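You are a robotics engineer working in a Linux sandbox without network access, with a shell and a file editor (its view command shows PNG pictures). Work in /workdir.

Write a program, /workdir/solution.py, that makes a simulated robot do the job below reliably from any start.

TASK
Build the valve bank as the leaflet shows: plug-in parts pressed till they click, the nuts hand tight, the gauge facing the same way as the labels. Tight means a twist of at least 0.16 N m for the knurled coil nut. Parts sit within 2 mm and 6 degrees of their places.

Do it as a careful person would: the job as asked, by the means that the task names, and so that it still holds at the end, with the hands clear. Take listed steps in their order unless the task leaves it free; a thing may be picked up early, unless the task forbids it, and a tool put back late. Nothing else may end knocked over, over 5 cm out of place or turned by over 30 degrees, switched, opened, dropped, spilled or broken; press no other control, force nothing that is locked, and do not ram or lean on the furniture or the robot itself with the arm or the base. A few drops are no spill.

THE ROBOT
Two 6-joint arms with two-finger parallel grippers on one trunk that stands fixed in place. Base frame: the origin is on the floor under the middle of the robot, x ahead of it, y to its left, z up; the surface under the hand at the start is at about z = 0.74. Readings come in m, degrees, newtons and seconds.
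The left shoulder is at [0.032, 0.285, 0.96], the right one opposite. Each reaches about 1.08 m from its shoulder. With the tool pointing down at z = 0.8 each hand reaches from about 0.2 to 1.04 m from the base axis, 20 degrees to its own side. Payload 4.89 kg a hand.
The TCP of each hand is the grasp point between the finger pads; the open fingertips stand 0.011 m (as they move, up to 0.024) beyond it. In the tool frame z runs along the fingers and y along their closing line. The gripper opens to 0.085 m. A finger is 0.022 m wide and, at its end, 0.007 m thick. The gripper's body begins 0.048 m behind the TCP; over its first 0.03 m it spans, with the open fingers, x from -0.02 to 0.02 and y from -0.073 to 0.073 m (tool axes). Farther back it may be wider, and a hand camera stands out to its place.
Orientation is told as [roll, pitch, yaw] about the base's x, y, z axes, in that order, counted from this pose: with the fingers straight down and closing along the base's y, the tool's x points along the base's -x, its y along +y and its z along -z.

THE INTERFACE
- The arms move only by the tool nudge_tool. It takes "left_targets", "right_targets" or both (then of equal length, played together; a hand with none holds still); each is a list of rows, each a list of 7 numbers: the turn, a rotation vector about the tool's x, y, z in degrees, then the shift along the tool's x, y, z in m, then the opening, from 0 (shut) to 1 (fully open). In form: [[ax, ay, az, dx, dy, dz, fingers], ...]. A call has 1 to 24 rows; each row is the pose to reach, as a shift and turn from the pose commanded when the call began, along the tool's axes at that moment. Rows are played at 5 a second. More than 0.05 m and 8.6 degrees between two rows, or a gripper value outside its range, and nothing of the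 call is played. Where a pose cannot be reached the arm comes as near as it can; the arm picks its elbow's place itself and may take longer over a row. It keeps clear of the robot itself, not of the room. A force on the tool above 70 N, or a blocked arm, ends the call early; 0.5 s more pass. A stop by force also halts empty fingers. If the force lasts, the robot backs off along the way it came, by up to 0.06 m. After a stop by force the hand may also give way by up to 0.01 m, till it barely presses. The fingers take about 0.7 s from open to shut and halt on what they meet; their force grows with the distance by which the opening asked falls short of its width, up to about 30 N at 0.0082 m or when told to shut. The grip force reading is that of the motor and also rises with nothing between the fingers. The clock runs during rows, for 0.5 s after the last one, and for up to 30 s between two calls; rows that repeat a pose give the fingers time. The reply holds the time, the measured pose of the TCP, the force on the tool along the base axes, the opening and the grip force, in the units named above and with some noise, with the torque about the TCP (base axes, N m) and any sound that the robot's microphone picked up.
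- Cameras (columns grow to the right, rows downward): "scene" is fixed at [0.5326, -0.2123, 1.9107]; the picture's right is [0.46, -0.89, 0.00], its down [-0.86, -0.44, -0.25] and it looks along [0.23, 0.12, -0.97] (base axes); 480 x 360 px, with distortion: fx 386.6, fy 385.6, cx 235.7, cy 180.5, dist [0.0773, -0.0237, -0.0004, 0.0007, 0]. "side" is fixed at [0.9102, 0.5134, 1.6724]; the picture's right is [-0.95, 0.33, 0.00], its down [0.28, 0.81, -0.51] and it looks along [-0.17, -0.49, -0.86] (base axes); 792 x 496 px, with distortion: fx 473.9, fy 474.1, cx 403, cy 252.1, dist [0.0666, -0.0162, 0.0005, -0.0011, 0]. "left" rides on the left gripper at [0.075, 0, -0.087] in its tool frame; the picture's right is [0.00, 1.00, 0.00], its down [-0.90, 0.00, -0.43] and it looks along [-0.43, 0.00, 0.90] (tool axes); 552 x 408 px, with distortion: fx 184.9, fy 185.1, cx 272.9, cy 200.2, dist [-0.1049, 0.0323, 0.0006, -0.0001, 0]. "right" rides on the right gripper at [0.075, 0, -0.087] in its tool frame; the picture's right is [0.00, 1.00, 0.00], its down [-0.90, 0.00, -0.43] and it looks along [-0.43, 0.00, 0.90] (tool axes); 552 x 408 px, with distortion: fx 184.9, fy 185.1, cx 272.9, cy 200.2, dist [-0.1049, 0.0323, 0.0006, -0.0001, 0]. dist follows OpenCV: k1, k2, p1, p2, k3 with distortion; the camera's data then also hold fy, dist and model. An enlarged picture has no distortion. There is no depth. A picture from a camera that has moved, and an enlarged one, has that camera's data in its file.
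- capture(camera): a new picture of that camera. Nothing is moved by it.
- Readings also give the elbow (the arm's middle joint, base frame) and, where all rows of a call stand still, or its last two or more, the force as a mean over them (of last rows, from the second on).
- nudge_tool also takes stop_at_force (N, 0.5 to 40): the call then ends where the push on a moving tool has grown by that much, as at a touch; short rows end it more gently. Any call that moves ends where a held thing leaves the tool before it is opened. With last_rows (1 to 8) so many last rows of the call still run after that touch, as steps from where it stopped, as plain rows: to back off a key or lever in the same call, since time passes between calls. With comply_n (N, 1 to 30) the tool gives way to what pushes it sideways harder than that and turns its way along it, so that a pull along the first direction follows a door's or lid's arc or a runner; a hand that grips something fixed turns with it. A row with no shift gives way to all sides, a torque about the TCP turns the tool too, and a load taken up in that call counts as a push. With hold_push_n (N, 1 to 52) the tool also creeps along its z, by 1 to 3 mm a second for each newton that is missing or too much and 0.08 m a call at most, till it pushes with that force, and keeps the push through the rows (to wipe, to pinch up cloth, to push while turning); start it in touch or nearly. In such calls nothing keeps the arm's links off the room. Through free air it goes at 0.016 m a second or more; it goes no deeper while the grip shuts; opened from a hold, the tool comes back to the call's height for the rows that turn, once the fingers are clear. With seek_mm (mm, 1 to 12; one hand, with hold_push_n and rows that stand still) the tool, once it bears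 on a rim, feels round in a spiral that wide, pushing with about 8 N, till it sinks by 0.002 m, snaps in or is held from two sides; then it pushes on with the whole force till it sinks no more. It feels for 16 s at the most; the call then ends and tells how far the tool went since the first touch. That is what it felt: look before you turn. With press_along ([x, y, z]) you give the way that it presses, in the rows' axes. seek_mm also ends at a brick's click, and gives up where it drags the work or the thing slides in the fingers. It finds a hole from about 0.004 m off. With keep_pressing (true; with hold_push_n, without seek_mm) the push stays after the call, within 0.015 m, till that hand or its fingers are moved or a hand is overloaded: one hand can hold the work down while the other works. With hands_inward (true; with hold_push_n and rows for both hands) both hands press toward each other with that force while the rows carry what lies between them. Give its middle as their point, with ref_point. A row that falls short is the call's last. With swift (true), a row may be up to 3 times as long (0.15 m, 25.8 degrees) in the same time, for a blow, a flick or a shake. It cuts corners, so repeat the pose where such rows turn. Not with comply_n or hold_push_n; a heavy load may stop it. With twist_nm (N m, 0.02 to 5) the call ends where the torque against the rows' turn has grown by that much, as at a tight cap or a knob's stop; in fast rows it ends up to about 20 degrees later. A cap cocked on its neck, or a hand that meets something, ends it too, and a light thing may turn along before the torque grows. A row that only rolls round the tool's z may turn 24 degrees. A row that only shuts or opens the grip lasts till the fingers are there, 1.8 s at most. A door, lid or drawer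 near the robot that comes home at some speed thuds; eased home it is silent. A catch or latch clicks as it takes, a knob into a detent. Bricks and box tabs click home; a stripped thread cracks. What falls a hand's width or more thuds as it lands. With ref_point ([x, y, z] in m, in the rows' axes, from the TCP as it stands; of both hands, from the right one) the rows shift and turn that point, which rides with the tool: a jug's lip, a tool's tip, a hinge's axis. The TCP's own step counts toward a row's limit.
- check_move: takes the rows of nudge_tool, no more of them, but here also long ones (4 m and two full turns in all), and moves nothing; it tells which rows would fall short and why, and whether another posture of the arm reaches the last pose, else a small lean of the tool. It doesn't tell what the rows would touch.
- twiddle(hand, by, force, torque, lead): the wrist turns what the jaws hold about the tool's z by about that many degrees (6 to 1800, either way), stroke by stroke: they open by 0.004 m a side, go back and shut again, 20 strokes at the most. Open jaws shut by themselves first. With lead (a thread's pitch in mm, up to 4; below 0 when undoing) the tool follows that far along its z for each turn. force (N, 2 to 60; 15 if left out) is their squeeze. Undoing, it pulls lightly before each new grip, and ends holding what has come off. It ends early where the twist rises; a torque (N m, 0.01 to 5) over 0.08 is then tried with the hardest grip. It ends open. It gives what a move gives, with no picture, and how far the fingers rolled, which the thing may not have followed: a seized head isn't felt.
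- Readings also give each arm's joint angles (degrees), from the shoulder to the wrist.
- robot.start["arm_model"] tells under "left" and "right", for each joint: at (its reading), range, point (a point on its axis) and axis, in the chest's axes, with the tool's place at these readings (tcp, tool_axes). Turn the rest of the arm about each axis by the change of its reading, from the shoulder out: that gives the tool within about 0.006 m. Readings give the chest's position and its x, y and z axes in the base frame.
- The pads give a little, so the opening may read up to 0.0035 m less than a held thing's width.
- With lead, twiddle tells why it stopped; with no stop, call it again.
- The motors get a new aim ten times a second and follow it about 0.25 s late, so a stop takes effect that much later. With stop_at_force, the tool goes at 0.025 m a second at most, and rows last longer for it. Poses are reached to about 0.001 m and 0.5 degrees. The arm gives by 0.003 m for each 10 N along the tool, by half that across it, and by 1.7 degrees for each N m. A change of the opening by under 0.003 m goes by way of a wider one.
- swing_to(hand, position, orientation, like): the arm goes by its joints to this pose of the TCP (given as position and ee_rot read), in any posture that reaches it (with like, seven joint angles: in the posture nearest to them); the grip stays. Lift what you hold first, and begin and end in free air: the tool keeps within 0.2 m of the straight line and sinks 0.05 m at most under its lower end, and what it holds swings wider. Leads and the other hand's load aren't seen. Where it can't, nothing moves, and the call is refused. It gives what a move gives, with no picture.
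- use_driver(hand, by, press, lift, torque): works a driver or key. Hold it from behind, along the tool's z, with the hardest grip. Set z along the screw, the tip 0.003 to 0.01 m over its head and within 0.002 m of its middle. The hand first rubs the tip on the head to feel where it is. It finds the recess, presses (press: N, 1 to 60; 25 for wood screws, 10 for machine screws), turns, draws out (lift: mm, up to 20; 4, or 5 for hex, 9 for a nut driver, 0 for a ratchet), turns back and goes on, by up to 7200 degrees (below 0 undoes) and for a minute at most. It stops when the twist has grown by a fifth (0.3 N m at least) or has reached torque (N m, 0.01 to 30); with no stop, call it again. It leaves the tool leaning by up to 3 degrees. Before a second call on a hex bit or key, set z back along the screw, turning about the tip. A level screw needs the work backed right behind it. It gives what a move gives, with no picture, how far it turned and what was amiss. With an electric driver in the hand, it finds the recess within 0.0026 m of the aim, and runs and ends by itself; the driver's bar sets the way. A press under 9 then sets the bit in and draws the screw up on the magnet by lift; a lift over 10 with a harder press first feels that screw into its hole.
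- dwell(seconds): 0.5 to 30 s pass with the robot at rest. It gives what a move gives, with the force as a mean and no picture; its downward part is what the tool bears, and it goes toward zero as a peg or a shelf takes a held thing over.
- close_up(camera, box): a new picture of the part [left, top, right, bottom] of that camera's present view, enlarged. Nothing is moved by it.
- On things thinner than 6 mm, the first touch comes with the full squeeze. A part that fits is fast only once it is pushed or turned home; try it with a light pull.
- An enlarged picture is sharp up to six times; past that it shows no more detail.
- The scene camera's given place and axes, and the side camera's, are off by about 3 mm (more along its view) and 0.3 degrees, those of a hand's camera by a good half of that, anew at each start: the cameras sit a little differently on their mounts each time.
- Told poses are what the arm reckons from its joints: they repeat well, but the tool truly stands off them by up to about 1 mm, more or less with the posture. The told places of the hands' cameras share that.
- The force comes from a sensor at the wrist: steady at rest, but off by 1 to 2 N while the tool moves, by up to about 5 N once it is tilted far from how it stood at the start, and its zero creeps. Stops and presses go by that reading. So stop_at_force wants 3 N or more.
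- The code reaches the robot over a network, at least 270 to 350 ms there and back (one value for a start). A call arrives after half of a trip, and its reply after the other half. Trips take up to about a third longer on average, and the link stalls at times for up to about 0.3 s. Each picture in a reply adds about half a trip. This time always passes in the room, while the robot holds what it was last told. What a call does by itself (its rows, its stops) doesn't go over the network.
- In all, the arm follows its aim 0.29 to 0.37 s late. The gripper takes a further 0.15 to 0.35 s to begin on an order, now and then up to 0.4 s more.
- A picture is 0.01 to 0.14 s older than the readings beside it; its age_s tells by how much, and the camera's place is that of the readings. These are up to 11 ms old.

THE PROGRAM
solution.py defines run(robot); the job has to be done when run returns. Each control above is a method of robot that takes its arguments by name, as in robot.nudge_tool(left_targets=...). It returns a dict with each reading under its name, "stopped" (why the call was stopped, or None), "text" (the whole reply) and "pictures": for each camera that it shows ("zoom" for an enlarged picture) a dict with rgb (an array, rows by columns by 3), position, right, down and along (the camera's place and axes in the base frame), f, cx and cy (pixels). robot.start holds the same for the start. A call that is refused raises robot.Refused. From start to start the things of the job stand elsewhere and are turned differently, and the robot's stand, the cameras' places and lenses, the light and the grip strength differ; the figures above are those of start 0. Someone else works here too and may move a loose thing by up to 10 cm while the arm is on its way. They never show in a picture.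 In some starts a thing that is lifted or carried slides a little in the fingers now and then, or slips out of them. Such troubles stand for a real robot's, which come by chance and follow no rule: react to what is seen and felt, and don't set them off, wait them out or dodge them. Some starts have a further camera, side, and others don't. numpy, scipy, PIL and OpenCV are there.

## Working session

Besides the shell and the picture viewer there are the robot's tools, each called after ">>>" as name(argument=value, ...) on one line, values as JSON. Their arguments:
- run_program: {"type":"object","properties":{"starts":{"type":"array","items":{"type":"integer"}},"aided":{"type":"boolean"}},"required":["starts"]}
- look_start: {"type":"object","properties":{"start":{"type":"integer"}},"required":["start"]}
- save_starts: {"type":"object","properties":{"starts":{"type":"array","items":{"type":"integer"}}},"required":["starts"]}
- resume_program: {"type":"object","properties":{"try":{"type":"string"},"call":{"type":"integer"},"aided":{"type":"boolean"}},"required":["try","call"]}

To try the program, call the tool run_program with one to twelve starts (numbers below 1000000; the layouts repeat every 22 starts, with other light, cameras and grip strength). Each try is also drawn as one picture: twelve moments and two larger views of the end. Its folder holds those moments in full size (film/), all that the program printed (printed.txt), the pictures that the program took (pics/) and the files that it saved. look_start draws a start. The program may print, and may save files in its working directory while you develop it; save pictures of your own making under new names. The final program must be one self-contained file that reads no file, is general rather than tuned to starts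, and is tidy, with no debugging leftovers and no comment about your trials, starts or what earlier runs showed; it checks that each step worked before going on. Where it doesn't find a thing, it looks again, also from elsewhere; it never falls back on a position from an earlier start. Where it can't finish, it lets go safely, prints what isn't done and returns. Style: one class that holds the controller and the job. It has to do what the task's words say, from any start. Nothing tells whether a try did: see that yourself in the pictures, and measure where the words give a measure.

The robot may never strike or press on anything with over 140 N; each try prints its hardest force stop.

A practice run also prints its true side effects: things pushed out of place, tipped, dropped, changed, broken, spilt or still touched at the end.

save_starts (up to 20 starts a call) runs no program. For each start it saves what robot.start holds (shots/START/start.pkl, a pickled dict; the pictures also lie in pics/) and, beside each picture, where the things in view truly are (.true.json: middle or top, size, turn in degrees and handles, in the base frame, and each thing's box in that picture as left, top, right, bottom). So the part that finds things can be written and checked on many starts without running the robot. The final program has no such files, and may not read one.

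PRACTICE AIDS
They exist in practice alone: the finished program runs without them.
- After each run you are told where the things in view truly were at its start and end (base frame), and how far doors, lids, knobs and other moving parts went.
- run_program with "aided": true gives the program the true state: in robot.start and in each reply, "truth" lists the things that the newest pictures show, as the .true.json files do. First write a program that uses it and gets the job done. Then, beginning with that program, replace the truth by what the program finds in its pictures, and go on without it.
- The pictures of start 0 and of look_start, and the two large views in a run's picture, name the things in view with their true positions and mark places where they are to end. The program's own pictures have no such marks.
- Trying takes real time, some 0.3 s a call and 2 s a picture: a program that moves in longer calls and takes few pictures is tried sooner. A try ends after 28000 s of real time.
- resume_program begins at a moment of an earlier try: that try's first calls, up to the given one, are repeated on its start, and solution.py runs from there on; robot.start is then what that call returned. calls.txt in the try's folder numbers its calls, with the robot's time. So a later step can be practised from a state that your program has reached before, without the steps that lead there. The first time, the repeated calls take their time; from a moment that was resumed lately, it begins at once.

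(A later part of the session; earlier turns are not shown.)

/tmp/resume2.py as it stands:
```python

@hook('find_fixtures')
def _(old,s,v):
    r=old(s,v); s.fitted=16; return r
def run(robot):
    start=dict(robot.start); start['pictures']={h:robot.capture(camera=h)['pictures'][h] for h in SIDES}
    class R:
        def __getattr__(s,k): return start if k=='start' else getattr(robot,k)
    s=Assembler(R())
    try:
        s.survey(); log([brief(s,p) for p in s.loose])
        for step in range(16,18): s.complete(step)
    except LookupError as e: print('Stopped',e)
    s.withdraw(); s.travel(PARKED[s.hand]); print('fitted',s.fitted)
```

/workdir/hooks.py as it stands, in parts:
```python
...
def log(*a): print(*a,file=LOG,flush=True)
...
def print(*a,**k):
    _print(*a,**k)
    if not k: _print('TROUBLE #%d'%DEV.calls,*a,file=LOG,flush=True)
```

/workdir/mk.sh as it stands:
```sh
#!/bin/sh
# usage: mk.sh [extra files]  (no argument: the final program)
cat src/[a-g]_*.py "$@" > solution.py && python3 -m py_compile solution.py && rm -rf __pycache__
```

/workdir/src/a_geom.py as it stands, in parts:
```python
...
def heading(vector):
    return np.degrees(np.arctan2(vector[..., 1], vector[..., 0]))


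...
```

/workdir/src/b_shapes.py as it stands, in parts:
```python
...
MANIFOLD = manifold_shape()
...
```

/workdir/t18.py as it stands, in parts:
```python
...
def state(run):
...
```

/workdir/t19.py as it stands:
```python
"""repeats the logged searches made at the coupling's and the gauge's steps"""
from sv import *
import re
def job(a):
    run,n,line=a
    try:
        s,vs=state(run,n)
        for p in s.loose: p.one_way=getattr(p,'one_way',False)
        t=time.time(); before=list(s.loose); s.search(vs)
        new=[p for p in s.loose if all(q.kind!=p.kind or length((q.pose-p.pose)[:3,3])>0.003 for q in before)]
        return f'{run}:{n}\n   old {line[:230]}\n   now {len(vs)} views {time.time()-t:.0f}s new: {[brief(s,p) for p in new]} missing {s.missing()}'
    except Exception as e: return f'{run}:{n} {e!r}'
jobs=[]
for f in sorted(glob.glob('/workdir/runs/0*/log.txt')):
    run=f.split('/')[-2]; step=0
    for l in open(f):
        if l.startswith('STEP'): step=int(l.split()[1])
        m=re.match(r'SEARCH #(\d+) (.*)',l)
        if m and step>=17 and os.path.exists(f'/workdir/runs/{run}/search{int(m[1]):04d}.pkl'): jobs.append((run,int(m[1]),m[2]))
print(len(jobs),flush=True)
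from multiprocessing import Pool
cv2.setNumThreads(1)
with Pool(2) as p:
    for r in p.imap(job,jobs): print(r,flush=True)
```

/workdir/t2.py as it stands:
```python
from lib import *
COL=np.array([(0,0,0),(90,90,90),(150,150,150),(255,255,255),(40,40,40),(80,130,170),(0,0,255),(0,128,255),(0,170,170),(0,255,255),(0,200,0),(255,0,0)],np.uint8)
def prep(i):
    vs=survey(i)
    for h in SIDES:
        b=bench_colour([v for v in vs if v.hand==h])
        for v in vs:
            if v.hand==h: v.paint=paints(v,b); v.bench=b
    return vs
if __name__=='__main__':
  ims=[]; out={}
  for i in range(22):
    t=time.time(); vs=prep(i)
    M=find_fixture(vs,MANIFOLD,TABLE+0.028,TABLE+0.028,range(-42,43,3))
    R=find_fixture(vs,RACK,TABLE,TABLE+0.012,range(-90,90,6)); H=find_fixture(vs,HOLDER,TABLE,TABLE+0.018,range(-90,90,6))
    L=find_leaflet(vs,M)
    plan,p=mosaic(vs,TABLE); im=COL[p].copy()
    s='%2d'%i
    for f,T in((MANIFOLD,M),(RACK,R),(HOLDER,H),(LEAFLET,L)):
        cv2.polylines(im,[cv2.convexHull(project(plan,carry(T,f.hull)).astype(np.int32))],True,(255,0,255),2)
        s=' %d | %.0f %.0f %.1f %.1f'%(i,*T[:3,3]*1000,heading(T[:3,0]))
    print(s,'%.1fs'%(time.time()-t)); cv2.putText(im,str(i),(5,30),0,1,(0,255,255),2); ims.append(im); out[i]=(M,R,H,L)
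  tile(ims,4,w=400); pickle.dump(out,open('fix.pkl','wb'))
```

>>> resume_program(try="030_start122", call=790)

```text
start 122: the program ran to its end; ended at 3094 s after 639 calls; force stops 0; side effects: none; picture: runs/032_start122/film.png
truly, at the start (base frame, m): valve gasket middle [0.711, -0.101, 0.758], turned -92.0 degrees; valve gasket middle [0.709, -0.157, 0.758], turned -92.0 degrees; valve gasket middle [0.707, -0.213, 0.758], turned -92.0 degrees; valve gasket middle [0.706, -0.269, 0.758], turned -92.0 degrees; solenoid coil middle [0.647, 0.291, 0.755], turned -109.0 degrees; solenoid coil middle [0.953, -0.106, 0.755], turned 69.0 degrees; solenoid coil middle [0.67, 0.01, 0.755], turned -5.0 degrees; plug-in valve middle [0.989, 0.029, 0.773], turned 79.0 degrees; plug-in valve middle [0.767, 0.328, 0.773], turned 141.0 degrees; plug-in valve middle [1.055, 0.179, 0.773], turned -78.0 degrees; knurled coil nut middle [0.746, -0.04, 0.746], turned -83.0 degrees; knurled coil nut middle [0.63, -0.266, 0.746], turned 143.0 degrees; knurled coil nut middle [0.701, 0.097, 0.746], turned 164.0 degrees; blanking block middle [0.66, -0.539, 0.748], turned -1.0 degrees; manifold gauge middle [0.775, -0.64, 0.751], turned 77.0 degrees; supply coupling middle [0.743, -0.332, 0.758], turned -150.0 degrees
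truly, at the end (base frame, m): valve gasket middle [0.849, -0.199, 0.769], turned -89.0 degrees; valve gasket middle [0.849, -0.083, 0.769], turned -90.0 degrees; solenoid coil middle [0.849, -0.141, 0.812], turned -92.0 degrees; solenoid coil middle [0.849, -0.199, 0.812], turned 55.0 degrees; solenoid coil middle [0.849, -0.083, 0.812], turned -52.0 degrees; plug-in valve middle [0.849, -0.083, 0.804], turned 90.0 degrees; plug-in valve middle [0.849, -0.141, 0.804], turned 90.0 degrees; plug-in valve middle [0.849, -0.199, 0.804], turned -90.0 degrees; knurled coil nut middle [0.849, -0.141, 0.833], turned -146.0 degrees; knurled coil nut middle [0.849, -0.199, 0.833], turned 78.0 degrees; knurled coil nut middle [0.849, -0.083, 0.833], turned 129.0 degrees; blanking block middle [0.849, -0.257, 0.779], turned 90.0 degrees; manifold gauge middle [0.775, -0.64, 0.751], turned 77.0 degrees; supply coupling middle [0.84, -0.022, 0.786], turned -91.0 degrees; exhaust silencer middle [0.827, -0.318, 0.779], turned -92.0 degrees; exhaust silencer middle [0.871, -0.318, 0.779], turned -29.0 degrees
Step 17, coupling: the coupling isn't where it was
Step 17, coupling: the fingers touch something on the way to the coupling
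Step 17, coupling: the coupling isn't in its place
Step 17, coupling: the coupling isn't in its place
Step 17, coupling: the coupling isn't in its place
Step 17, coupling: the coupling isn't in its place
Step 17, coupling: the coupling isn't in its place
Step 17, coupling: the coupling isn't in its place
Step 17, coupling: the coupling isn't in its place
Step 17, coupling: the coupling isn't in its place
Step 17, coupling: the coupling isn't in its place
Stopped the coupling can't be fitted
fitted 16
```

```bash
cd /workdir; grep -nE "^(TAKE|TROUBLE|SEARCH|SLIP|ROOM|DRAG|HEIGHT|STEP|FAST|WITHDRAW|\[)" runs/032_start122/log.txt | cut -c1-250 | head -70
```

```text
12:['gauge [-90, -469, -17] up[-0.97, 0.23, 0.0] m0.75', 'coupling [-109, -83, -10] up[0.0, 0.0, -1.0] m0.57']
13:STEP 17 coupling #31 real 78s
14:TAKE after #31 coupling right [ 753.5 -253.5  775.7] -> [ 770.  -330.   775.7] stop tilt 0>0 w16 gc1.5 slack 6.0 6.0 cost 3.61 1
18:TAKE after #34 coupling right [ 752.9 -253.7  775.7] -> [ 770.  -330.   775.7] stop tilt 0>0 w16 gc1.5 slack 6.0 6.0 cost 3.51 1
33:TAKE after #48 coupling right [ 770.3 -329.9  775.7] -> [ 763.9 -313.2  748.1] stop tilt 54>36 w19 gc2.1 slack 6.0 6.0 cost 8.77 2
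49:TAKE after #63 coupling right [ 763.7 -312.7  748.1] -> [836.3 -23.7 757. ] seat tilt 54>36 w15 gc0.4 slack 5.0 6.0 cost 3.10 1
53:TROUBLE #66 Step 17, coupling: the coupling isn't where it was
54:WITHDRAW
63:SEARCH #79 5 views 6s new: [] low: [] missing []
64:TAKE after #79 coupling right [ 765.  -315.2  748.1] -> [836.3 -23.7 757. ] seat tilt 45>45 w15 gc0.4 slack 6.0 6.0 cost 3.59 1
69:TROUBLE #83 Step 17, coupling: the fingers touch something on the way to the coupling
70:WITHDRAW
79:SEARCH #96 5 views 7s new: [] low: [] missing []
80:TAKE after #96 coupling right [ 765.  -315.2  748.1] -> [836.3 -23.7 757. ] seat tilt 45>45 w15 gc0.4 slack 5.0 6.0 cost 3.91 1
97:SLIP () coupling [2.5 0.  5.3] [-0.  15.6 -0. ]
119:TROUBLE #127 Step 17, coupling: the coupling isn't in its place
120:WITHDRAW
130:SEARCH #142 6 views 15s new: ['coupling [-12, 137, 8] up[0.44, -0.9, 0.0] m0.73'] low: [] missing []
131:TAKE after #142 coupling right [840.2 -16.6 776.1] -> [ 770.  -312.2  748.1] stop tilt 0>0 w19 gc1.5 slack 6.0 6.0 cost 6.99 2
147:TAKE after #157 coupling right [ 770.2 -311.5  748.1] -> [836.3 -23.7 757. ] seat tilt 45>45 w15 gc0.4 slack 6.0 6.0 cost 3.15 1
170:FAST False
197:HEIGHT coupling 12.3 due 1
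220:TROUBLE #218 Step 17, coupling: the coupling isn't in its place
221:WITHDRAW
231:SEARCH #233 6 views 14s new: ['coupling [-20, 146, 18] up[0.0, 0.0, 1.0] m0.68'] low: [] missing []
232:TAKE after #233 coupling left [840.5 -23.6 768. ] -> [836.3 -23.7 757. ] seat tilt 6>6 w15 gc0.0 slack 6.0 6.0 cost 1.14 1
240:TAKE after #238 coupling left [840.5 -24.4 768. ] -> [836.3 -23.7 757. ] seat tilt 6>6 w15 gc0.0 slack 6.0 6.0 cost 1.04 1
258:FAST False
281:HEIGHT coupling 11.8 due 1
308:TROUBLE #296 Step 17, coupling: the coupling isn't in its place
309:WITHDRAW
318:SEARCH #309 5 views 11s new: ['coupling [-21, 148, 18] up[0.0, 0.0, 1.0] m0.65'] low: [] missing []
319:TAKE after #309 coupling left [839.1 -21.6 768. ] -> [836.3 -23.7 757. ] seat tilt 6>6 w15 gc0.0 slack 6.0 6.0 cost 1.14 1
355:TROUBLE #335 Step 17, coupling: the coupling isn't in its place
356:WITHDRAW
365:SEARCH #348 5 views 8s new: ['coupling [-20, 149, 18] up[0.0, 0.0, 1.0] m0.64'] low: [] missing []
366:TAKE after #348 coupling left [840.7 -20.9 768. ] -> [836.3 -23.7 757. ] seat tilt 6>6 w15 gc0.0 slack 6.0 6.0 cost 1.15 1
372:TAKE after #352 coupling left [840.7 -22.2 768. ] -> [836.3 -23.7 757. ] seat tilt 6>6 w15 gc0.0 slack 6.0 6.0 cost 1.03 1
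394:FAST False
422:HEIGHT coupling 11.5 due 1
449:TROUBLE #416 Step 17, coupling: the coupling isn't in its place
450:WITHDRAW
459:SEARCH #429 5 views 9s new: ['coupling [-21, 148, 18] up[0.0, 0.0, 1.0] m0.64'] low: [] missing []
460:TAKE after #429 coupling left [839.2 -21.7 768. ] -> [836.3 -23.7 757. ] seat tilt 6>6 w15 gc0.0 slack 6.0 6.0 cost 1.14 1
466:TAKE after #433 coupling left [839.3 -22.8 768. ] -> [836.3 -23.7 757. ] seat tilt 6>6 w15 gc0.0 slack 6.0 6.0 cost 1.03 1
488:FAST False
514:HEIGHT coupling 9.9 due 1
536:TROUBLE #492 Step 17, coupling: the coupling isn't in its place
537:WITHDRAW
546:SEARCH #505 5 views 8s new: ['couplingT [-24, 148, 19] up[-0.0, -0.01, 1.0] m0.62'] low: [] missing []
570:TROUBLE #523 Step 17, coupling: the coupling isn't in its place
571:WITHDRAW
580:SEARCH #536 5 views 8s new: ['coupling [-22, 149, 18] up[0.0, 0.0, 1.0] m0.63'] low: [] missing []
581:TAKE after #536 coupling left [837.7 -20.5 768. ] -> [836.3 -23.7 757. ] seat tilt 6>6 w15 gc0.0 slack 6.0 6.0 cost 1.15 1
586:TAKE after #540 coupling left [837.5 -21.9 768. ] -> [836.3 -23.7 757. ] seat tilt 6>6 w15 gc0.0 slack 6.0 6.0 cost 1.03 1
610:FAST False
636:HEIGHT coupling 11.5 due 1
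663:TROUBLE #603 Step 17, coupling: the coupling isn't in its place
664:WITHDRAW
673:SEARCH #616 5 views 8s new: ['coupling [-22, 148, 18] up[0.0, 0.0, 1.0] m0.65'] low: [] missing []
697:TROUBLE #634 Step 17, coupling: the coupling isn't in its place
698:TROUBLE #634 Stopped the coupling can't be fitted
699:WITHDRAW
703:TROUBLE #637 fitted 16
```

```bash
cd /workdir; sed -n 1,125p runs/032_start122/log.txt | cut -c1-210
```

```text
  #1 1775s travel<overlook<survey l [742.4  79.1 978.6] [-0.2  0.1 -0.3] F [-0.3 -1.3  0. ] Tz 0.0 gap 85.2 0.0  
  #4 1779s travel<overlook<survey l [930.3  80.8 976. ] [  0.3 -15.2  -0.1] F [ 0.2 -0.4  0.4] Tz -0.01 gap 85.2 0.0  
  #7 1783s travel<overlook<survey l [951.5 340.2 978.8] [-0.2 -9.9  0.4] F [-0.2 -0.9  0.4] Tz 0.0 gap 85.2 0.1  
  #10 1788s travel<overlook<survey l [743.2 340.1 979.1] [ 0.1 -0.1 -0.1] F [ 0.1 -1.1  0.5] Tz -0.01 gap 85.2 0.0  
  #13 1792s travel<use<overlook l [ 451.   580.6 1050. ] [ 0.   0.2 -0.1] F [-0.1 -1.2 -0.3] Tz -0.02 gap 85.2 0.1  
  #14 1796s travel<overlook<survey r [ 743.9 -439.2  978.7] [0.1 0.3 0. ] F [-0.4 -1.2 -1. ] Tz 0.0 gap 84.8 0.0  
  #17 1800s travel<overlook<survey r [ 742.7 -180.1  978.8] [ 0.1 -0.3  0. ] F [-0.1 -1.4 -0.8] Tz -0.03 gap 84.8 0.1  
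  #20 1804s travel<overlook<survey r [ 930.9 -180.5  976.6] [  0. -15.   0.] F [-0.7 -0.5 -1.2] Tz 0.0 gap 84.8 0.1  
  #23 1808s travel<overlook<survey r [ 952.1 -439.8  979.6] [  0. -10.   0.] F [-0.3 -0.4 -0.9] Tz 0.0 gap 84.8 0.0  
  #26 1812s travel<overlook<survey r [ 930.9 -659.9  976.3] [  0.1 -14.9   0.1] F [-0.2 -0.5 -1.3] Tz -0.01 gap 84.8 0.1  
  #29 1816s travel<overlook<survey r [ 743.8 -659.4  978.3] [-0.2  0.1 -0.1] F [ 0.1 -1.  -1. ] Tz -0.03 gap 84.8 0.1  
['gauge [-90, -469, -17] up[-0.97, 0.23, 0.0] m0.75', 'coupling [-109, -83, -10] up[0.0, 0.0, -1.0] m0.57']
STEP 17 coupling #31 real 78s
TAKE after #31 coupling right [ 753.5 -253.5  775.7] -> [ 770.  -330.   775.7] stop tilt 0>0 w16 gc1.5 slack 6.0 6.0 cost 3.61 1
  #32 1849s fingers<travel<take r [ 743.9 -659.3  978.3] [-0.2  0.1 -0.1] F [-0.7 -1.4 -0.8] Tz -0.01 gap 28.0 0.1  
  #33 1854s travel<take<shift_aside r [ 753.7 -253.9  823.3] [ 0.  -0.2  8.4] F [-0.4 -0.9 -1. ] Tz 0.0 gap 28.0 0.1  
    fit#34 coupling 0.84 [ 752.9 -253.7  777.2] d [-0.6 -0.3  1.5] [0.  0.  9.3]
TAKE after #34 coupling right [ 752.9 -253.7  775.7] -> [ 770.  -330.   775.7] stop tilt 0>0 w16 gc1.5 slack 6.0 6.0 cost 3.51 1
  #35 1858s travel<take<shift_aside r [ 752.  -253.8  823.5] [ 0.  -0.2 17.7] F [-0.5 -1.2 -0.8] Tz 0.0 gap 28.0 0.0  
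    fit#36 coupling 0.86 [ 752.8 -254.   777.4] d [-0.1 -0.3  1.7] [0.  0.  1.5]
  #37 1859s move<settle<take r [ 753.8 -253.6  824.6] [-0.2  0.3 19.2] F [-1.  -0.9 -0.8] Tz -0.02 gap 28.0 0.0  
  #38 1862s lower<take<shift_aside r [ 752.5 -253.8  779.7] [ 0.  -0.1 19.2] F [-0.5 -1.5 -0.7] Tz 0.01 gap 28.0 0.1  
    fit#39 coupling 0.89 [ 752.5 -254.2  777.6] d [-0.3 -0.2  0.2] [ 0.   0.  -0.5]
  #40 1864s fingers<take<shift_aside r [ 752.4 -253.8  779.7] [ 0.  -0.1 19.2] F [-0.8 -1.2 -0.6] Tz 0.02 gap 16.4 22.9  
    fit#41 coupling 0.89 [ 751.8 -254.   778.3] d [-0.4 -0.2  0.4] [ 0.3 -0.6 -0. ]
  #42 1866s rise<take<shift_aside r [ 752.3 -254.   824. ] [ 0.  -0.1 19.2] F [-0.4 -1.4 -1.8] Tz -0.02 gap 16.4 22.5  
  #43 1868s travel<bring<set_down r [ 770.4 -330.2  823.2] [ 0.2 -0.1  0.3] F [-0.9 -1.4 -1. ] Tz 0.0 gap 16.4 23.1  
    fit#44 coupling 0.87 [ 770.4 -330.1  821. ] d [ 0.6  0.1 -0.7] [0.1 1.2 0. ]
  #45 1872s lower<set_down<shift_aside r [ 770.2 -330.1  781.3] [ 0.2 -0.1 -0.1] F [-0.5 -0.9 -0.9] Tz 0.0 gap 16.4 22.4  
  #46 1874s lower<set_down<shift_aside r [ 770.3 -329.9  779.8] [ 0.2 -0.1 -0.1] F [-0.5 -1.1 -0.4] Tz 0.02 gap 16.4 22.6  stopped in row 5 (right hand): the force on the tool changed by as much as was asked; t
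  #47 1875s fingers<let_go<set_down r [ 770.2 -329.9  779.7] [-0.1  0.3 -0.1] F [-0.6 -1.2 -0.7] Tz 0.02 gap 28.4 0.1  
  #48 1877s rise<let_go<set_down r [ 769.2 -329.9  825.1] [-0.1  0.  -0.1] F [-0.5 -1.3 -0.9] Tz -0.01 gap 28.4 0.1  
TAKE after #48 coupling right [ 770.3 -329.9  775.7] -> [ 763.9 -313.2  748.1] stop tilt 54>36 w19 gc2.1 slack 6.0 6.0 cost 8.77 2
  #49 1880s fingers<travel<take r [ 769.5 -329.9  824.8] [-0.1  0.  -0.1] F [-0.6 -1.1 -1.3] Tz 0.0 gap 30.4 0.0  
  #50 1885s travel<take<advance r [ 770.1 -347.7  811.6] [ -0.1  54.  -90.1] F [-1.7 -1.6 -2.4] Tz -0.13 gap 30.4 0.1  
    fit#51 coupling 0.87 [ 770.8 -330.4  777.2] d [ 0.5 -0.5  1.5] [0.  0.  0.1]
  #52 1887s move<settle<take r [ 771.2 -349.4  812.6] [ -0.1  54.  -90.1] F [-1.8 -1.8 -2.6] Tz -0.15 gap 30.4 0.1  
  #53 1890s lower<take<advance r [ 770.9 -348.5  768.3] [ -0.1  54.  -90.1] F [-1.4 -2.1 -2. ] Tz -0.09 gap 30.4 0.1  
    fit#54 coupling 0.85 [ 770.5 -330.6  778. ] d [-0.3 -0.2  0.8] [ 0.   0.  -0.6]
  #55 1892s fingers<take<advance r [ 770.9 -348.5  768.4] [ -0.1  54.  -90.1] F [-1.7 -1.7 -1.9] Tz -0.14 gap 18.8 23.1  
    fit#56 coupling 0.91 [ 770.7 -330.3  777.7] d [-0.   0.1 -0.5] [-0.6 -0.   0. ]
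  #57 1894s rise<take<advance r [ 770.7 -348.6  813.7] [ -0.1  53.9 -90. ] F [-1.7 -2.  -3.4] Tz -0.15 gap 18.8 22.9  
  #58 1899s travel<bring<set_down r [ 767.1 -322.1  810.4] [  0.3 -36.  -70. ] F [ 0.1 -0.6 -0.5] Tz -0.04 gap 18.8 22.9  
    fit#59 coupling 0.84 [ 764.  -314.   792.2] d [ 0.2 -0.4 -0.2] [-0.4 -0.2  0. ]
  #60 1902s lower<set_down<advance r [ 767.5 -322.3  770.1] [  0.3 -35.9 -70.5] F [ 0.2  0.1 -0.1] Tz -0.06 gap 18.8 22.7  
  #61 1904s lower<set_down<advance r [ 767.  -321.7  767. ] [ -0.2 -36.2 -69.8] F [ 0.5 -0.3  0.6] Tz -0.07 gap 18.8 23.6  stopped in row 7 (right hand): the force on the tool changed by as much as was asked; t
  #62 1906s fingers<let_go<set_down r [ 767.  -321.7  767. ] [ -0.2 -36.2 -69.9] F [ 0.4 -0.2  0.2] Tz -0.06 gap 30.8 0.0  
  #63 1908s rise<let_go<set_down r [ 766.9 -322.1  812.1] [ -0.2 -36.2 -69.8] F [ 0.8 -0.5 -0.6] Tz -0.12 gap 30.8 0.0  
TAKE after #63 coupling right [ 763.7 -312.7  748.1] -> [836.3 -23.7 757. ] seat tilt 54>36 w15 gc0.4 slack 5.0 6.0 cost 3.10 1
  #64 1910s fingers<travel<take r [ 767.  -322.2  812.3] [ -0.2 -36.2 -69.9] F [ 0.4 -0.1 -0.9] Tz -0.11 gap 24.8 0.1  
  #65 1914s travel<take<advance r [ 778.4 -352.9  809.7] [  0.2  54.2 -69.9] F [-1.6 -2.1 -1.6] Tz -0.21 gap 24.8 0.1  
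    fit#66 coupling 0.58 [ 765.  -315.8  748.7] d [ 1.4 -3.1  0.6] [0.  0.  0.5]
TROUBLE #66 Step 17, coupling: the coupling isn't where it was
WITHDRAW
  #67 1916s fingers<withdraw<complete r [ 778.1 -352.8  809.8] [  0.2  54.1 -70. ] F [-1.5 -2.2 -1.8] Tz -0.2 gap 24.8 0.1  
  #68 1918s rise<withdraw<complete r [ 777.9 -352.8  854.5] [  0.2  54.  -70. ] F [-1.5 -2.1 -2.1] Tz -0.22 gap 24.8 0.0  
  #69 1920s fingers<travel<overlook r [ 778.  -352.7  854.6] [  0.2  54.1 -70. ] F [-1.6 -1.9 -2.2] Tz -0.21 gap 85.2 0.1  
  #70 1924s travel<overlook<views_of r [ 793.9 -312.8  938.9] [0.1 0.2 0.1] F [-0.2 -1.3 -0.9] Tz 0.0 gap 85.2 0.0  
  #72 1928s travel<overlook<views_of r [ 793.5 -406.4  916.4] [27.8 -0.2  0.2] F [-1.4 -1.4 -1.8] Tz -0.06 gap 85.2 0.1  
  #74 1932s travel<overlook<views_of r [ 706.5 -312.2  933.2] [  0.2 -24.9  -0.2] F [-0.1 -0.5 -1.7] Tz 0.04 gap 85.2 0.0  
  #76 1935s travel<overlook<views_of r [ 793.7 -219.6  915. ] [-27.8   0.2  -0.1] F [ 0.3 -0.6  0.1] Tz -0.07 gap 85.2 0.1  
  #78 1939s travel<overlook<views_of r [ 843.9 -312.   925.4] [-0.2 14.9 -0.1] F [-0.2 -1.2 -0.7] Tz -0.05 gap 85.2 0.1  
SEARCH #79 5 views 6s new: [] low: [] missing []
TAKE after #79 coupling right [ 765.  -315.2  748.1] -> [836.3 -23.7 757. ] seat tilt 45>45 w15 gc0.4 slack 6.0 6.0 cost 3.59 1
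  #80 1947s fingers<travel<take r [ 843.9 -312.   925.4] [-0.2 14.9 -0.1] F [-0.4 -1.2 -0.2] Tz -0.05 gap 26.8 0.1  
  #81 1951s travel<take<advance r [ 779.1 -353.3  811.6] [ -0.1  45.  -70.1] F [-1.1 -2.  -1.7] Tz -0.13 gap 26.8 0.2  
    fit#82 coupling 0.53 [ 764.9 -315.8  748.1] d [ 0.1 -0.5  0.1] [0.  0.  0.8]
  #83 1954s lower<take<advance r [ 778.4 -353.   774. ] [ -0.2  45.  -69.7] F [-1.3 -2.2 -1.9] Tz -0.15 gap 26.4 0.1  stopped in row 9 (right hand): the force on the tool changed by as much as was asked; the co
TROUBLE #83 Step 17, coupling: the fingers touch something on the way to the coupling
WITHDRAW
  #84 1956s fingers<withdraw<complete r [ 778.4 -353.1  774.1] [ -0.2  45.  -69.6] F [-2.  -1.5 -1.1] Tz -0.14 gap 26.4 0.1  
  #85 1957s rise<withdraw<complete r [ 778.6 -353.3  818.9] [ -0.1  44.9 -69.7] F [-1.5 -1.9 -2.4] Tz -0.16 gap 26.8 0.0  
  #86 1960s fingers<travel<overlook r [ 778.8 -353.3  818.9] [ -0.2  44.9 -69.7] F [-1.4 -2.1 -2. ] Tz -0.17 gap 85.2 0.0  
  #87 1964s travel<overlook<views_of r [ 794.3 -315.5  939.9] [ 0.  -0.2  0.2] F [-0.3 -1.4 -1.1] Tz -0.02 gap 85.2 0.1  
  #89 1967s travel<overlook<views_of r [ 794.5 -408.5  915.8] [28.2  0.  -0.3] F [-1.2 -1.  -1.5] Tz -0.06 gap 85.2 0.0  
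  #91 1971s travel<overlook<views_of r [ 707.4 -315.2  932.4] [ -0.1 -24.9   0.1] F [ 0.1 -0.4 -0.8] Tz 0.0 gap 85.2 0.0  
  #93 1974s travel<overlook<views_of r [ 794.7 -221.6  915. ] [-27.8  -0.1   0. ] F [ 0.  -0.8  0. ] Tz -0.05 gap 85.2 0.1  
  #95 1978s travel<overlook<views_of r [ 845.2 -315.   925.5] [-0.5 14.9  0. ] F [-0.2 -1.5 -0.4] Tz -0.06 gap 85.2 0.0  
SEARCH #96 5 views 7s new: [] low: [] missing []
TAKE after #96 coupling right [ 765.  -315.2  748.1] -> [836.3 -23.7 757. ] seat tilt 45>45 w15 gc0.4 slack 5.0 6.0 cost 3.91 1
  #97 1987s fingers<travel<take r [ 845.2 -314.9  925.5] [-0.5 14.9  0. ] F [-0.4 -1.3 -0.3] Tz -0.06 gap 24.8 0.0  
  #98 1992s travel<take<advance r [ 778.4 -352.   811.4] [  0.2 -45.3 109.5] F [-1.  -2.4 -1.3] Tz -0.12 gap 24.8 0.0  
    fit#99 coupling 0.67 [ 762.6 -314.3  747.3] d [-1.5  1.2 -0.8] [0.  0.  2.9]
  #100 1994s move<settle<take r [ 778.  -350.9  810.4] [  0.1 -45.1 112.9] F [-1.  -2.  -1.6] Tz -0.12 gap 24.8 0.1  
  #101 1996s lower<take<advance r [ 778.4 -351.8  767. ] [ -0.3 -44.7 113.1] F [-3.1 -2.7  0.7] Tz -0.14 gap 24.4 0.0  
  #102 1998s move<settle<take r [ 778.2 -351.3  766.5] [ -0.1 -45.1 112.8] F [-3.2 -4.2  0.4] Tz -0.17 gap 24.0 0.1  
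    fit#103 coupling 0.77 [ 764.  -314.1  747.9] d [ 0.7 -0.   0.6] [ 0.   0.  -2.5]
  #104 2000s fingers<take<advance r [ 779.  -350.5  765.8] [ -0.1 -45.2 112.8] F [-1.3 -1.8 -0.1] Tz -0.15 gap 14.8 22.7  
    fit#105 coupling 0.90 [ 763.9 -315.2  750.7] d [ 0.3 -0.9  1.3] [ 4.1  1.7 -0.1]
  #106 2002s rise<take<advance r [ 778.5 -350.5  809.9] [  0.  -45.1 112.8] F [-1.6 -1.9 -2. ] Tz -0.18 gap 14.8 22.9  
  #107 2007s travel<bring<enter r [827.   -8.3 824.4] [ -0.3  44.6 120.3] F [0.9 0.7 0. ] Tz -0.18 gap 14.8 23.0  
    fit#108 coupling 0.70 [835.  -21.7 784.3] d [ 0.2 -0.4 -1.7] [0.2 0.2 0. ]
    fit#108 coupling 0.71 [835.3 -22.  781.5] d [ 0.9 -1.5  0.4] [0.8 0.5 0. ]
    fit#108 coupling 0.72 [835.3 -22.1 780. ] d [-0.  0.  1.] [1.1 0.6 0. ]
    fit#108 coupling 0.80 [840.4 -30.6 778.7] d [ 1.3 -2.2 -0.4] [-1.9 -1.1 -0. ]
    fit#108 coupling 0.86 [840.  -30.1 783.9] d [ 0.4 -0.6 -0.2] [-3.1 -1.8 -0. ]
SLIP () coupling [2.5 0.  5.3] [-0.  15.6 -0. ]
    fit#109 manifold 0.36 [ 860.4 -169.7  768.1] d [-1.2 -0.2  0.1] [ 0. -0. -0.]
  #110 2011s lower<enter<install r [827.9 -10.  817.7] [  0.3  29.4 120.6] F [ 0.3  0.3 -0.1] Tz -0.06 gap 14.8 22.7  
  #111 2014s lower<feel_down<enter r [827.9  -9.8 810.7] [  0.2  29.5 120.6] F [0.6 0.1 0.7] Tz -0.07 gap 14.8 22.5  stopped in row 9 (right hand): the force on the tool changed by as much as was asked; the com
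  #112 2016s press<install<advance r [827.9  -9.7 810.6] [  0.2  29.5 120.6] F [ 0.4 -0.2  2.6] Tz -0.07 gap 14.8 22.6  
  #113 2017s press<install<advance r [827.9  -9.5 810.5] [  0.1  29.6 120.5] F [ 0.1 -0.7  6.1] Tz -0.08 gap 14.8 22.7  
  #114 2019s press<install<advance r [828.1  -9.  810.4] [  0.1  29.7 120.5] F [ 0.2 -1.   7.7] Tz -0.09 gap 14.8 23.0  
  #115 2020s press<install<advance r [829.   -9.2 810.2] [  0.1  29.7 120.5] F [-1.  -0.9 10.8] Tz -0.11 gap 14.8 22.9  
  #116 2022s press<install<advance r [829.1  -9.3 810.1] [ -0.2  29.6 120.4] F [ 0.4 -0.4 12.6] Tz -0.09 gap 14.8 23.2  
  #117 2024s press<install<advance r [829.3  -9.4 810. ] [ -0.2  29.7 120.3] F [ 0.5 -0.8 13.9] Tz -0.08 gap 14.8 23.0  
  #118 2025s press<install<advance r [829.6  -9.5 809.8] [ -0.3  29.8 120.3] F [ 0.2 -1.6 17.4] Tz -0.1 gap 14.8 23.2  
  #119 2027s press<install<advance r [829.5  -9.  809.7] [ -0.4  29.9 120.2] F [ 0.6 -2.1 19.6] Tz -0.09 gap 14.8 23.4  
  #120 2028s press<install<advance r [829.8  -9.  809.5] [ -0.4  29.8 120.2] F [-0.5 -1.8 21. ] Tz -0.07 gap 14.8 23.2  
  #121 2030s press<install<advance r [829.8  -9.1 809.3] [ -0.6  29.8 120.2] F [ 0.5 -0.8 22.5] Tz -0.03 gap 14.8 22.8  
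  #122 2031s press<install<advance r [830.2  -9.2 808.9] [ -0.6  29.9 120.1] F [ 0.5 -1.6 25.7] Tz -0.05 gap 15.2 23.2  
  #123 2032s move<relieve<let_go r [829.9  -9.3 809.1] [ -0.6  29.7 120.2] F [ 4.3  0.1 12.6] Tz -0.06 gap 15.2 22.7  
  #124 2035s fingers<let_go<install r [829.2  -9.  809.5] [ -0.5  29.6 120.2] F [ 0.3  0.1 -0.3] Tz -0.07 gap 26.8 0.1  
  #125 2036s rise<let_go<install r [828.4 -10.3 847.1] [ -0.1  29.2 120.5] F [ 0.4 -0.1 -0.4] Tz -0.08 gap 26.8 0.1  
    fit#126 manifold 0.25 [ 860.3 -169.6  768.1] d [-1.3 -0.1  0.1] [ 0.  0. -0.]
    fit#126 manifold 0.25 [ 860.2 -169.7  768.2] d [-0.4  0.8  0.2] [ 0.   0.  -0.1]
    fit#127 coupling 0.15 [836.3 -23.1 756.9] d [ 0.   0.6 -0.1] [-0.1  0.   0.2]
    fit#127 coupling 0.23 [836.8 -22.8 760. ] d [ 0.5  0.9 -0. ] [-0.1  0.1  0.3]
TROUBLE #127 Step 17, coupling: the coupling isn't in its place
WITHDRAW
  #128 2039s fingers<withdraw<complete r [828.5 -10.2 847.2] [  0.   29.3 120.5] F [ 0.6 -0.1 -0.4] Tz -0.09 gap 26.8 0.1  
  #129 2041s rise<withdraw<complete r [828.2 -10.2 891.7] [  0.   29.3 120.5] F [ 0.7  0.2 -0.8] Tz -0.11 gap 26.8 0.1  
  #130 2043s fingers<travel<overlook r [828.2 -10.2 891.4] [  0.   29.3 120.5] F [ 0.3  0.1 -0.3] Tz -0.08 gap 85.2 0.1  
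  #131 2048s travel<overlook<views_of r [848.7 -23.5 940.9] [ 0.2 -5.1  0.1] F [-0.2 -1.2 -1. ] Tz -0.01 gap 85.2 0.0  
  #133 2052s travel<overlook<views_of r [ 866.5 -117.1  916. ] [27.9  0.2  0. ] F [-1.2 -1.4 -1.8] Tz -0.05 gap 85.2 0.1  
```

```bash
cd /workdir; python3 - <<'E'
from t18 import *
s,_=state('030_start122'); M=s.manifold; print(M[:3,3],heading(M[:3,0]))
src=open('/tmp/resume2.py').read().replace("s.fitted=16; return r","s.fitted=16; s.manifold=np.array(%r); s.fixtures[0]=(MANIFOLD,s.manifold); return r"%M.tolist())
open('/tmp/resume3.py','w').write(src)
E
./mk.sh hooks.py /tmp/resume3.py
```

```text
[ 0.85 -0.17  0.77] -0.01180801655548605
```

>>> resume_program(try="030_start122", call=790)

```text
start 122: the program ran to its end; ended at 2029 s after 131 calls; force stops 0; side effects: none; picture: runs/033_start122/film.png
truly, at the start (base frame, m): valve gasket middle [0.711, -0.101, 0.758], turned -92.0 degrees; valve gasket middle [0.709, -0.157, 0.758], turned -92.0 degrees; valve gasket middle [0.707, -0.213, 0.758], turned -92.0 degrees; valve gasket middle [0.706, -0.269, 0.758], turned -92.0 degrees; solenoid coil middle [0.647, 0.291, 0.755], turned -109.0 degrees; solenoid coil middle [0.953, -0.106, 0.755], turned 69.0 degrees; solenoid coil middle [0.67, 0.01, 0.755], turned -5.0 degrees; plug-in valve middle [0.989, 0.029, 0.773], turned 79.0 degrees; plug-in valve middle [0.767, 0.328, 0.773], turned 141.0 degrees; plug-in valve middle [1.055, 0.179, 0.773], turned -78.0 degrees; knurled coil nut middle [0.746, -0.04, 0.746], turned -83.0 degrees; knurled coil nut middle [0.63, -0.266, 0.746], turned 143.0 degrees; knurled coil nut middle [0.701, 0.097, 0.746], turned 164.0 degrees; blanking block middle [0.66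, -0.539, 0.748], turned -1.0 degrees; manifold gauge middle [0.775, -0.64, 0.751], turned 77.0 degrees; supply coupling middle [0.743, -0.332, 0.758], turned -150.0 degrees
truly, at the end (base frame, m): valve gasket middle [0.849, -0.199, 0.77], turned -89.0 degrees; valve gasket middle [0.849, -0.083, 0.769], turned -90.0 degrees; solenoid coil middle [0.849, -0.141, 0.812], turned -92.0 degrees; solenoid coil middle [0.849, -0.199, 0.812], turned 55.0 degrees; solenoid coil middle [0.849, -0.083, 0.812], turned -52.0 degrees; plug-in valve middle [0.849, -0.083, 0.804], turned 90.0 degrees; plug-in valve middle [0.849, -0.141, 0.804], turned 90.0 degrees; plug-in valve middle [0.849, -0.199, 0.804], turned -90.0 degrees; knurled coil nut middle [0.849, -0.141, 0.833], turned -146.0 degrees; knurled coil nut middle [0.849, -0.199, 0.833], turned 77.0 degrees; knurled coil nut middle [0.849, -0.083, 0.833], turned 129.0 degrees; blanking block middle [0.849, -0.257, 0.779], turned 90.0 degrees; manifold gauge middle [0.87, -0.024, 0.789], turned -91.0 degrees; supply coupling middle [0.825, -0.024, 0.776], turned -89.0 degrees; exhaust silencer middle [0.827, -0.318, 0.779], turned -92.0 degrees; exhaust silencer middle [0.871, -0.318, 0.779], turned -29.0 degrees
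fitted 18
```

```bash
cd /workdir; grep -nE "^(TAKE|TROUBLE|SEARCH|SLIP|ROOM|DRAG|HEIGHT|STEP|FAST|WITHDRAW|\[)|snap" runs/033_start122/log.txt | cut -c1-220; diff -r old/src_030 src; pgrep -af "t4.py|t19.py"
```

```text
15:['gauge [-73, -469, -17] up[-0.97, 0.22, 0.0] m0.75', 'coupling [-95, -83, -10] up[0.0, 0.0, -1.0] m0.52']
16:STEP 17 coupling #34 real 72s
17:TAKE after #34 coupling right [ 753.7 -253.5  775.7] -> [ 750.  -340.   775.7] stop tilt 0>0 w16 gc1.5 slack 6.0 6.0 cost 3.61 1
21:TAKE after #37 coupling right [ 752.8 -253.8  775.7] -> [ 750.  -340.   775.7] stop tilt 0>0 w16 gc1.5 slack 6.0 6.0 cost 3.52 1
36:TAKE after #51 coupling right [ 749.5 -339.9  775.7] -> [ 743.9 -323.2  748.1] stop tilt 54>36 w19 gc2.1 slack 6.0 6.0 cost 8.73 2
51:TAKE after #65 coupling right [ 744.4 -323.4  748.1] -> [824.8 -24.1 757. ] seat tilt 45>45 w15 gc0.4 slack 6.0 6.0 cost 3.07 1
74:  #87 1952s press<install<advance r [806.9 -24.2 798.3] [  0.  -46.1   0.3] F [-0.3  0.5  6.5] Tz -0.05 gap 14.8 22.9 snap 
81:HEIGHT coupling 1.3 due 0
82:STEP 18 gauge #92 real 200s
83:TAKE after #92 gauge right [ 806.2 -646.4  753.7] -> [866.8 -24.1 757. ] seat tilt 36>58 w42 gc0.0 slack 6.0 5.0 cost 3.82 1
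97:SLIP () gauge [0.6 0.1 0.4] [-0.  -0.6  0. ]
108:FAST False
117:  #121 2015s enter<install<advance r [854.3 -19.7 808.7] [-41.2 -45.8  31.8] F [1.3 1.9 0.2] Tz -0.16 gap 41.6 22.9 snap stopped in row 3 (right hand): it sank and bears again, or is held from two sides; the commande
122:HEIGHT gauge 0.3 due 0
123:WITHDRAW
128:TROUBLE #129 fitted 18
diff -r old/src_030/c_kinds.py src/c_kinds.py
128c128
<         ["red"], [STANDS, LIES, (Z, 1)], 60, 11, (35.7, 0), stem_grips(14.7, 28.5),
---
>         ["brass", "red"], [STANDS, LIES, (Z, 1)], 60, 11, (35.7, 0), stem_grips(14.7, 28.5),
diff -r old/src_030/e_find.py src/e_find.py
264,266c264,266
<     form, paints_seen = SHAPES[kind], KINDS[kind].paints[-1]
<     painted = form.skin[np.array(form.colours)[form.solid] == paints_seen].mean(0)
<     for point in sightings(views, paints_seen):
---
>     form = SHAPES[kind]
>     for paint, point in [(paint, point) for paint in KINDS[kind].paints for point in sightings(views, paint)]:
>         painted = form.skin[np.array(form.colours)[form.solid] == paint].mean(0)
```

```bash
cd /workdir; python3 - <<'E'
import glob,re
# how well the manifold showed in close views in the logged whole tries
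import numpy as np
for f in sorted(glob.glob('runs/02[89]_*/log.txt')):
    best={}
    for m in re.finditer(r'fit#(\d+) manifold ([\d.]+)',open(f).read()): best[m[1]]=max(best.get(m[1],0),float(m[2]))
    v=np.array(list(best.values())); print(f.split('/')[1],len(v),'min %.2f median %.2f'%(v.min(),np.median(v)),'below 0.6:',(v<0.6).sum())
E
```

```text
028_start71 40 min 0.78 median 0.92 below 0.6: 0
028_start78 3 min 0.76 median 0.79 below 0.6: 0
028_start79 41 min 0.82 median 0.92 below 0.6: 0
028_start82 39 min 0.84 median 0.96 below 0.6: 0
028_start83 41 min 0.84 median 0.93 below 0.6: 0
028_start84 39 min 0.84 median 0.95 below 0.6: 0
028_start85 39 min 0.79 median 0.94 below 0.6: 0
028_start86 42 min 0.82 median 0.93 below 0.6: 0
028_start87 47 min 0.76 median 0.94 below 0.6: 0
028_start88 40 min 0.81 median 0.93 below 0.6: 0
028_start91 44 min 0.85 median 0.94 below 0.6: 0
028_start92 39 min 0.83 median 0.93 below 0.6: 0
029_start100 40 min 0.83 median 0.91 below 0.6: 0
029_start101 41 min 0.84 median 0.92 below 0.6: 0
029_start102 41 min 0.83 median 0.94 below 0.6: 0
029_start103 40 min 0.84 median 0.97 below 0.6: 0
029_start104 39 min 0.84 median 0.96 below 0.6: 0
029_start105 39 min 0.82 median 0.93 below 0.6: 0
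029_start106 40 min 0.85 median 0.92 below 0.6: 0
029_start107 41 min 0.85 median 0.95 below 0.6: 0
029_start108 39 min 0.68 median 0.92 below 0.6: 0
029_start109 43 min 0.76 median 0.92 below 0.6: 0
029_start110 39 min 0.82 median 0.94 below 0.6: 0
029_start78 39 min 0.85 median 0.94 below 0.6: 0
```

```bash
cd /workdir; rm -rf old/src_034; cp -r src old/src_034; ./mk.sh; grep -cE "hook|pickle|open\(" solution.py; awk 'length>120' solution.py | wc -l; md5sum solution.py
```

```text
0
0
d2e520d549af3126cbf041c986923e44  solution.py
```

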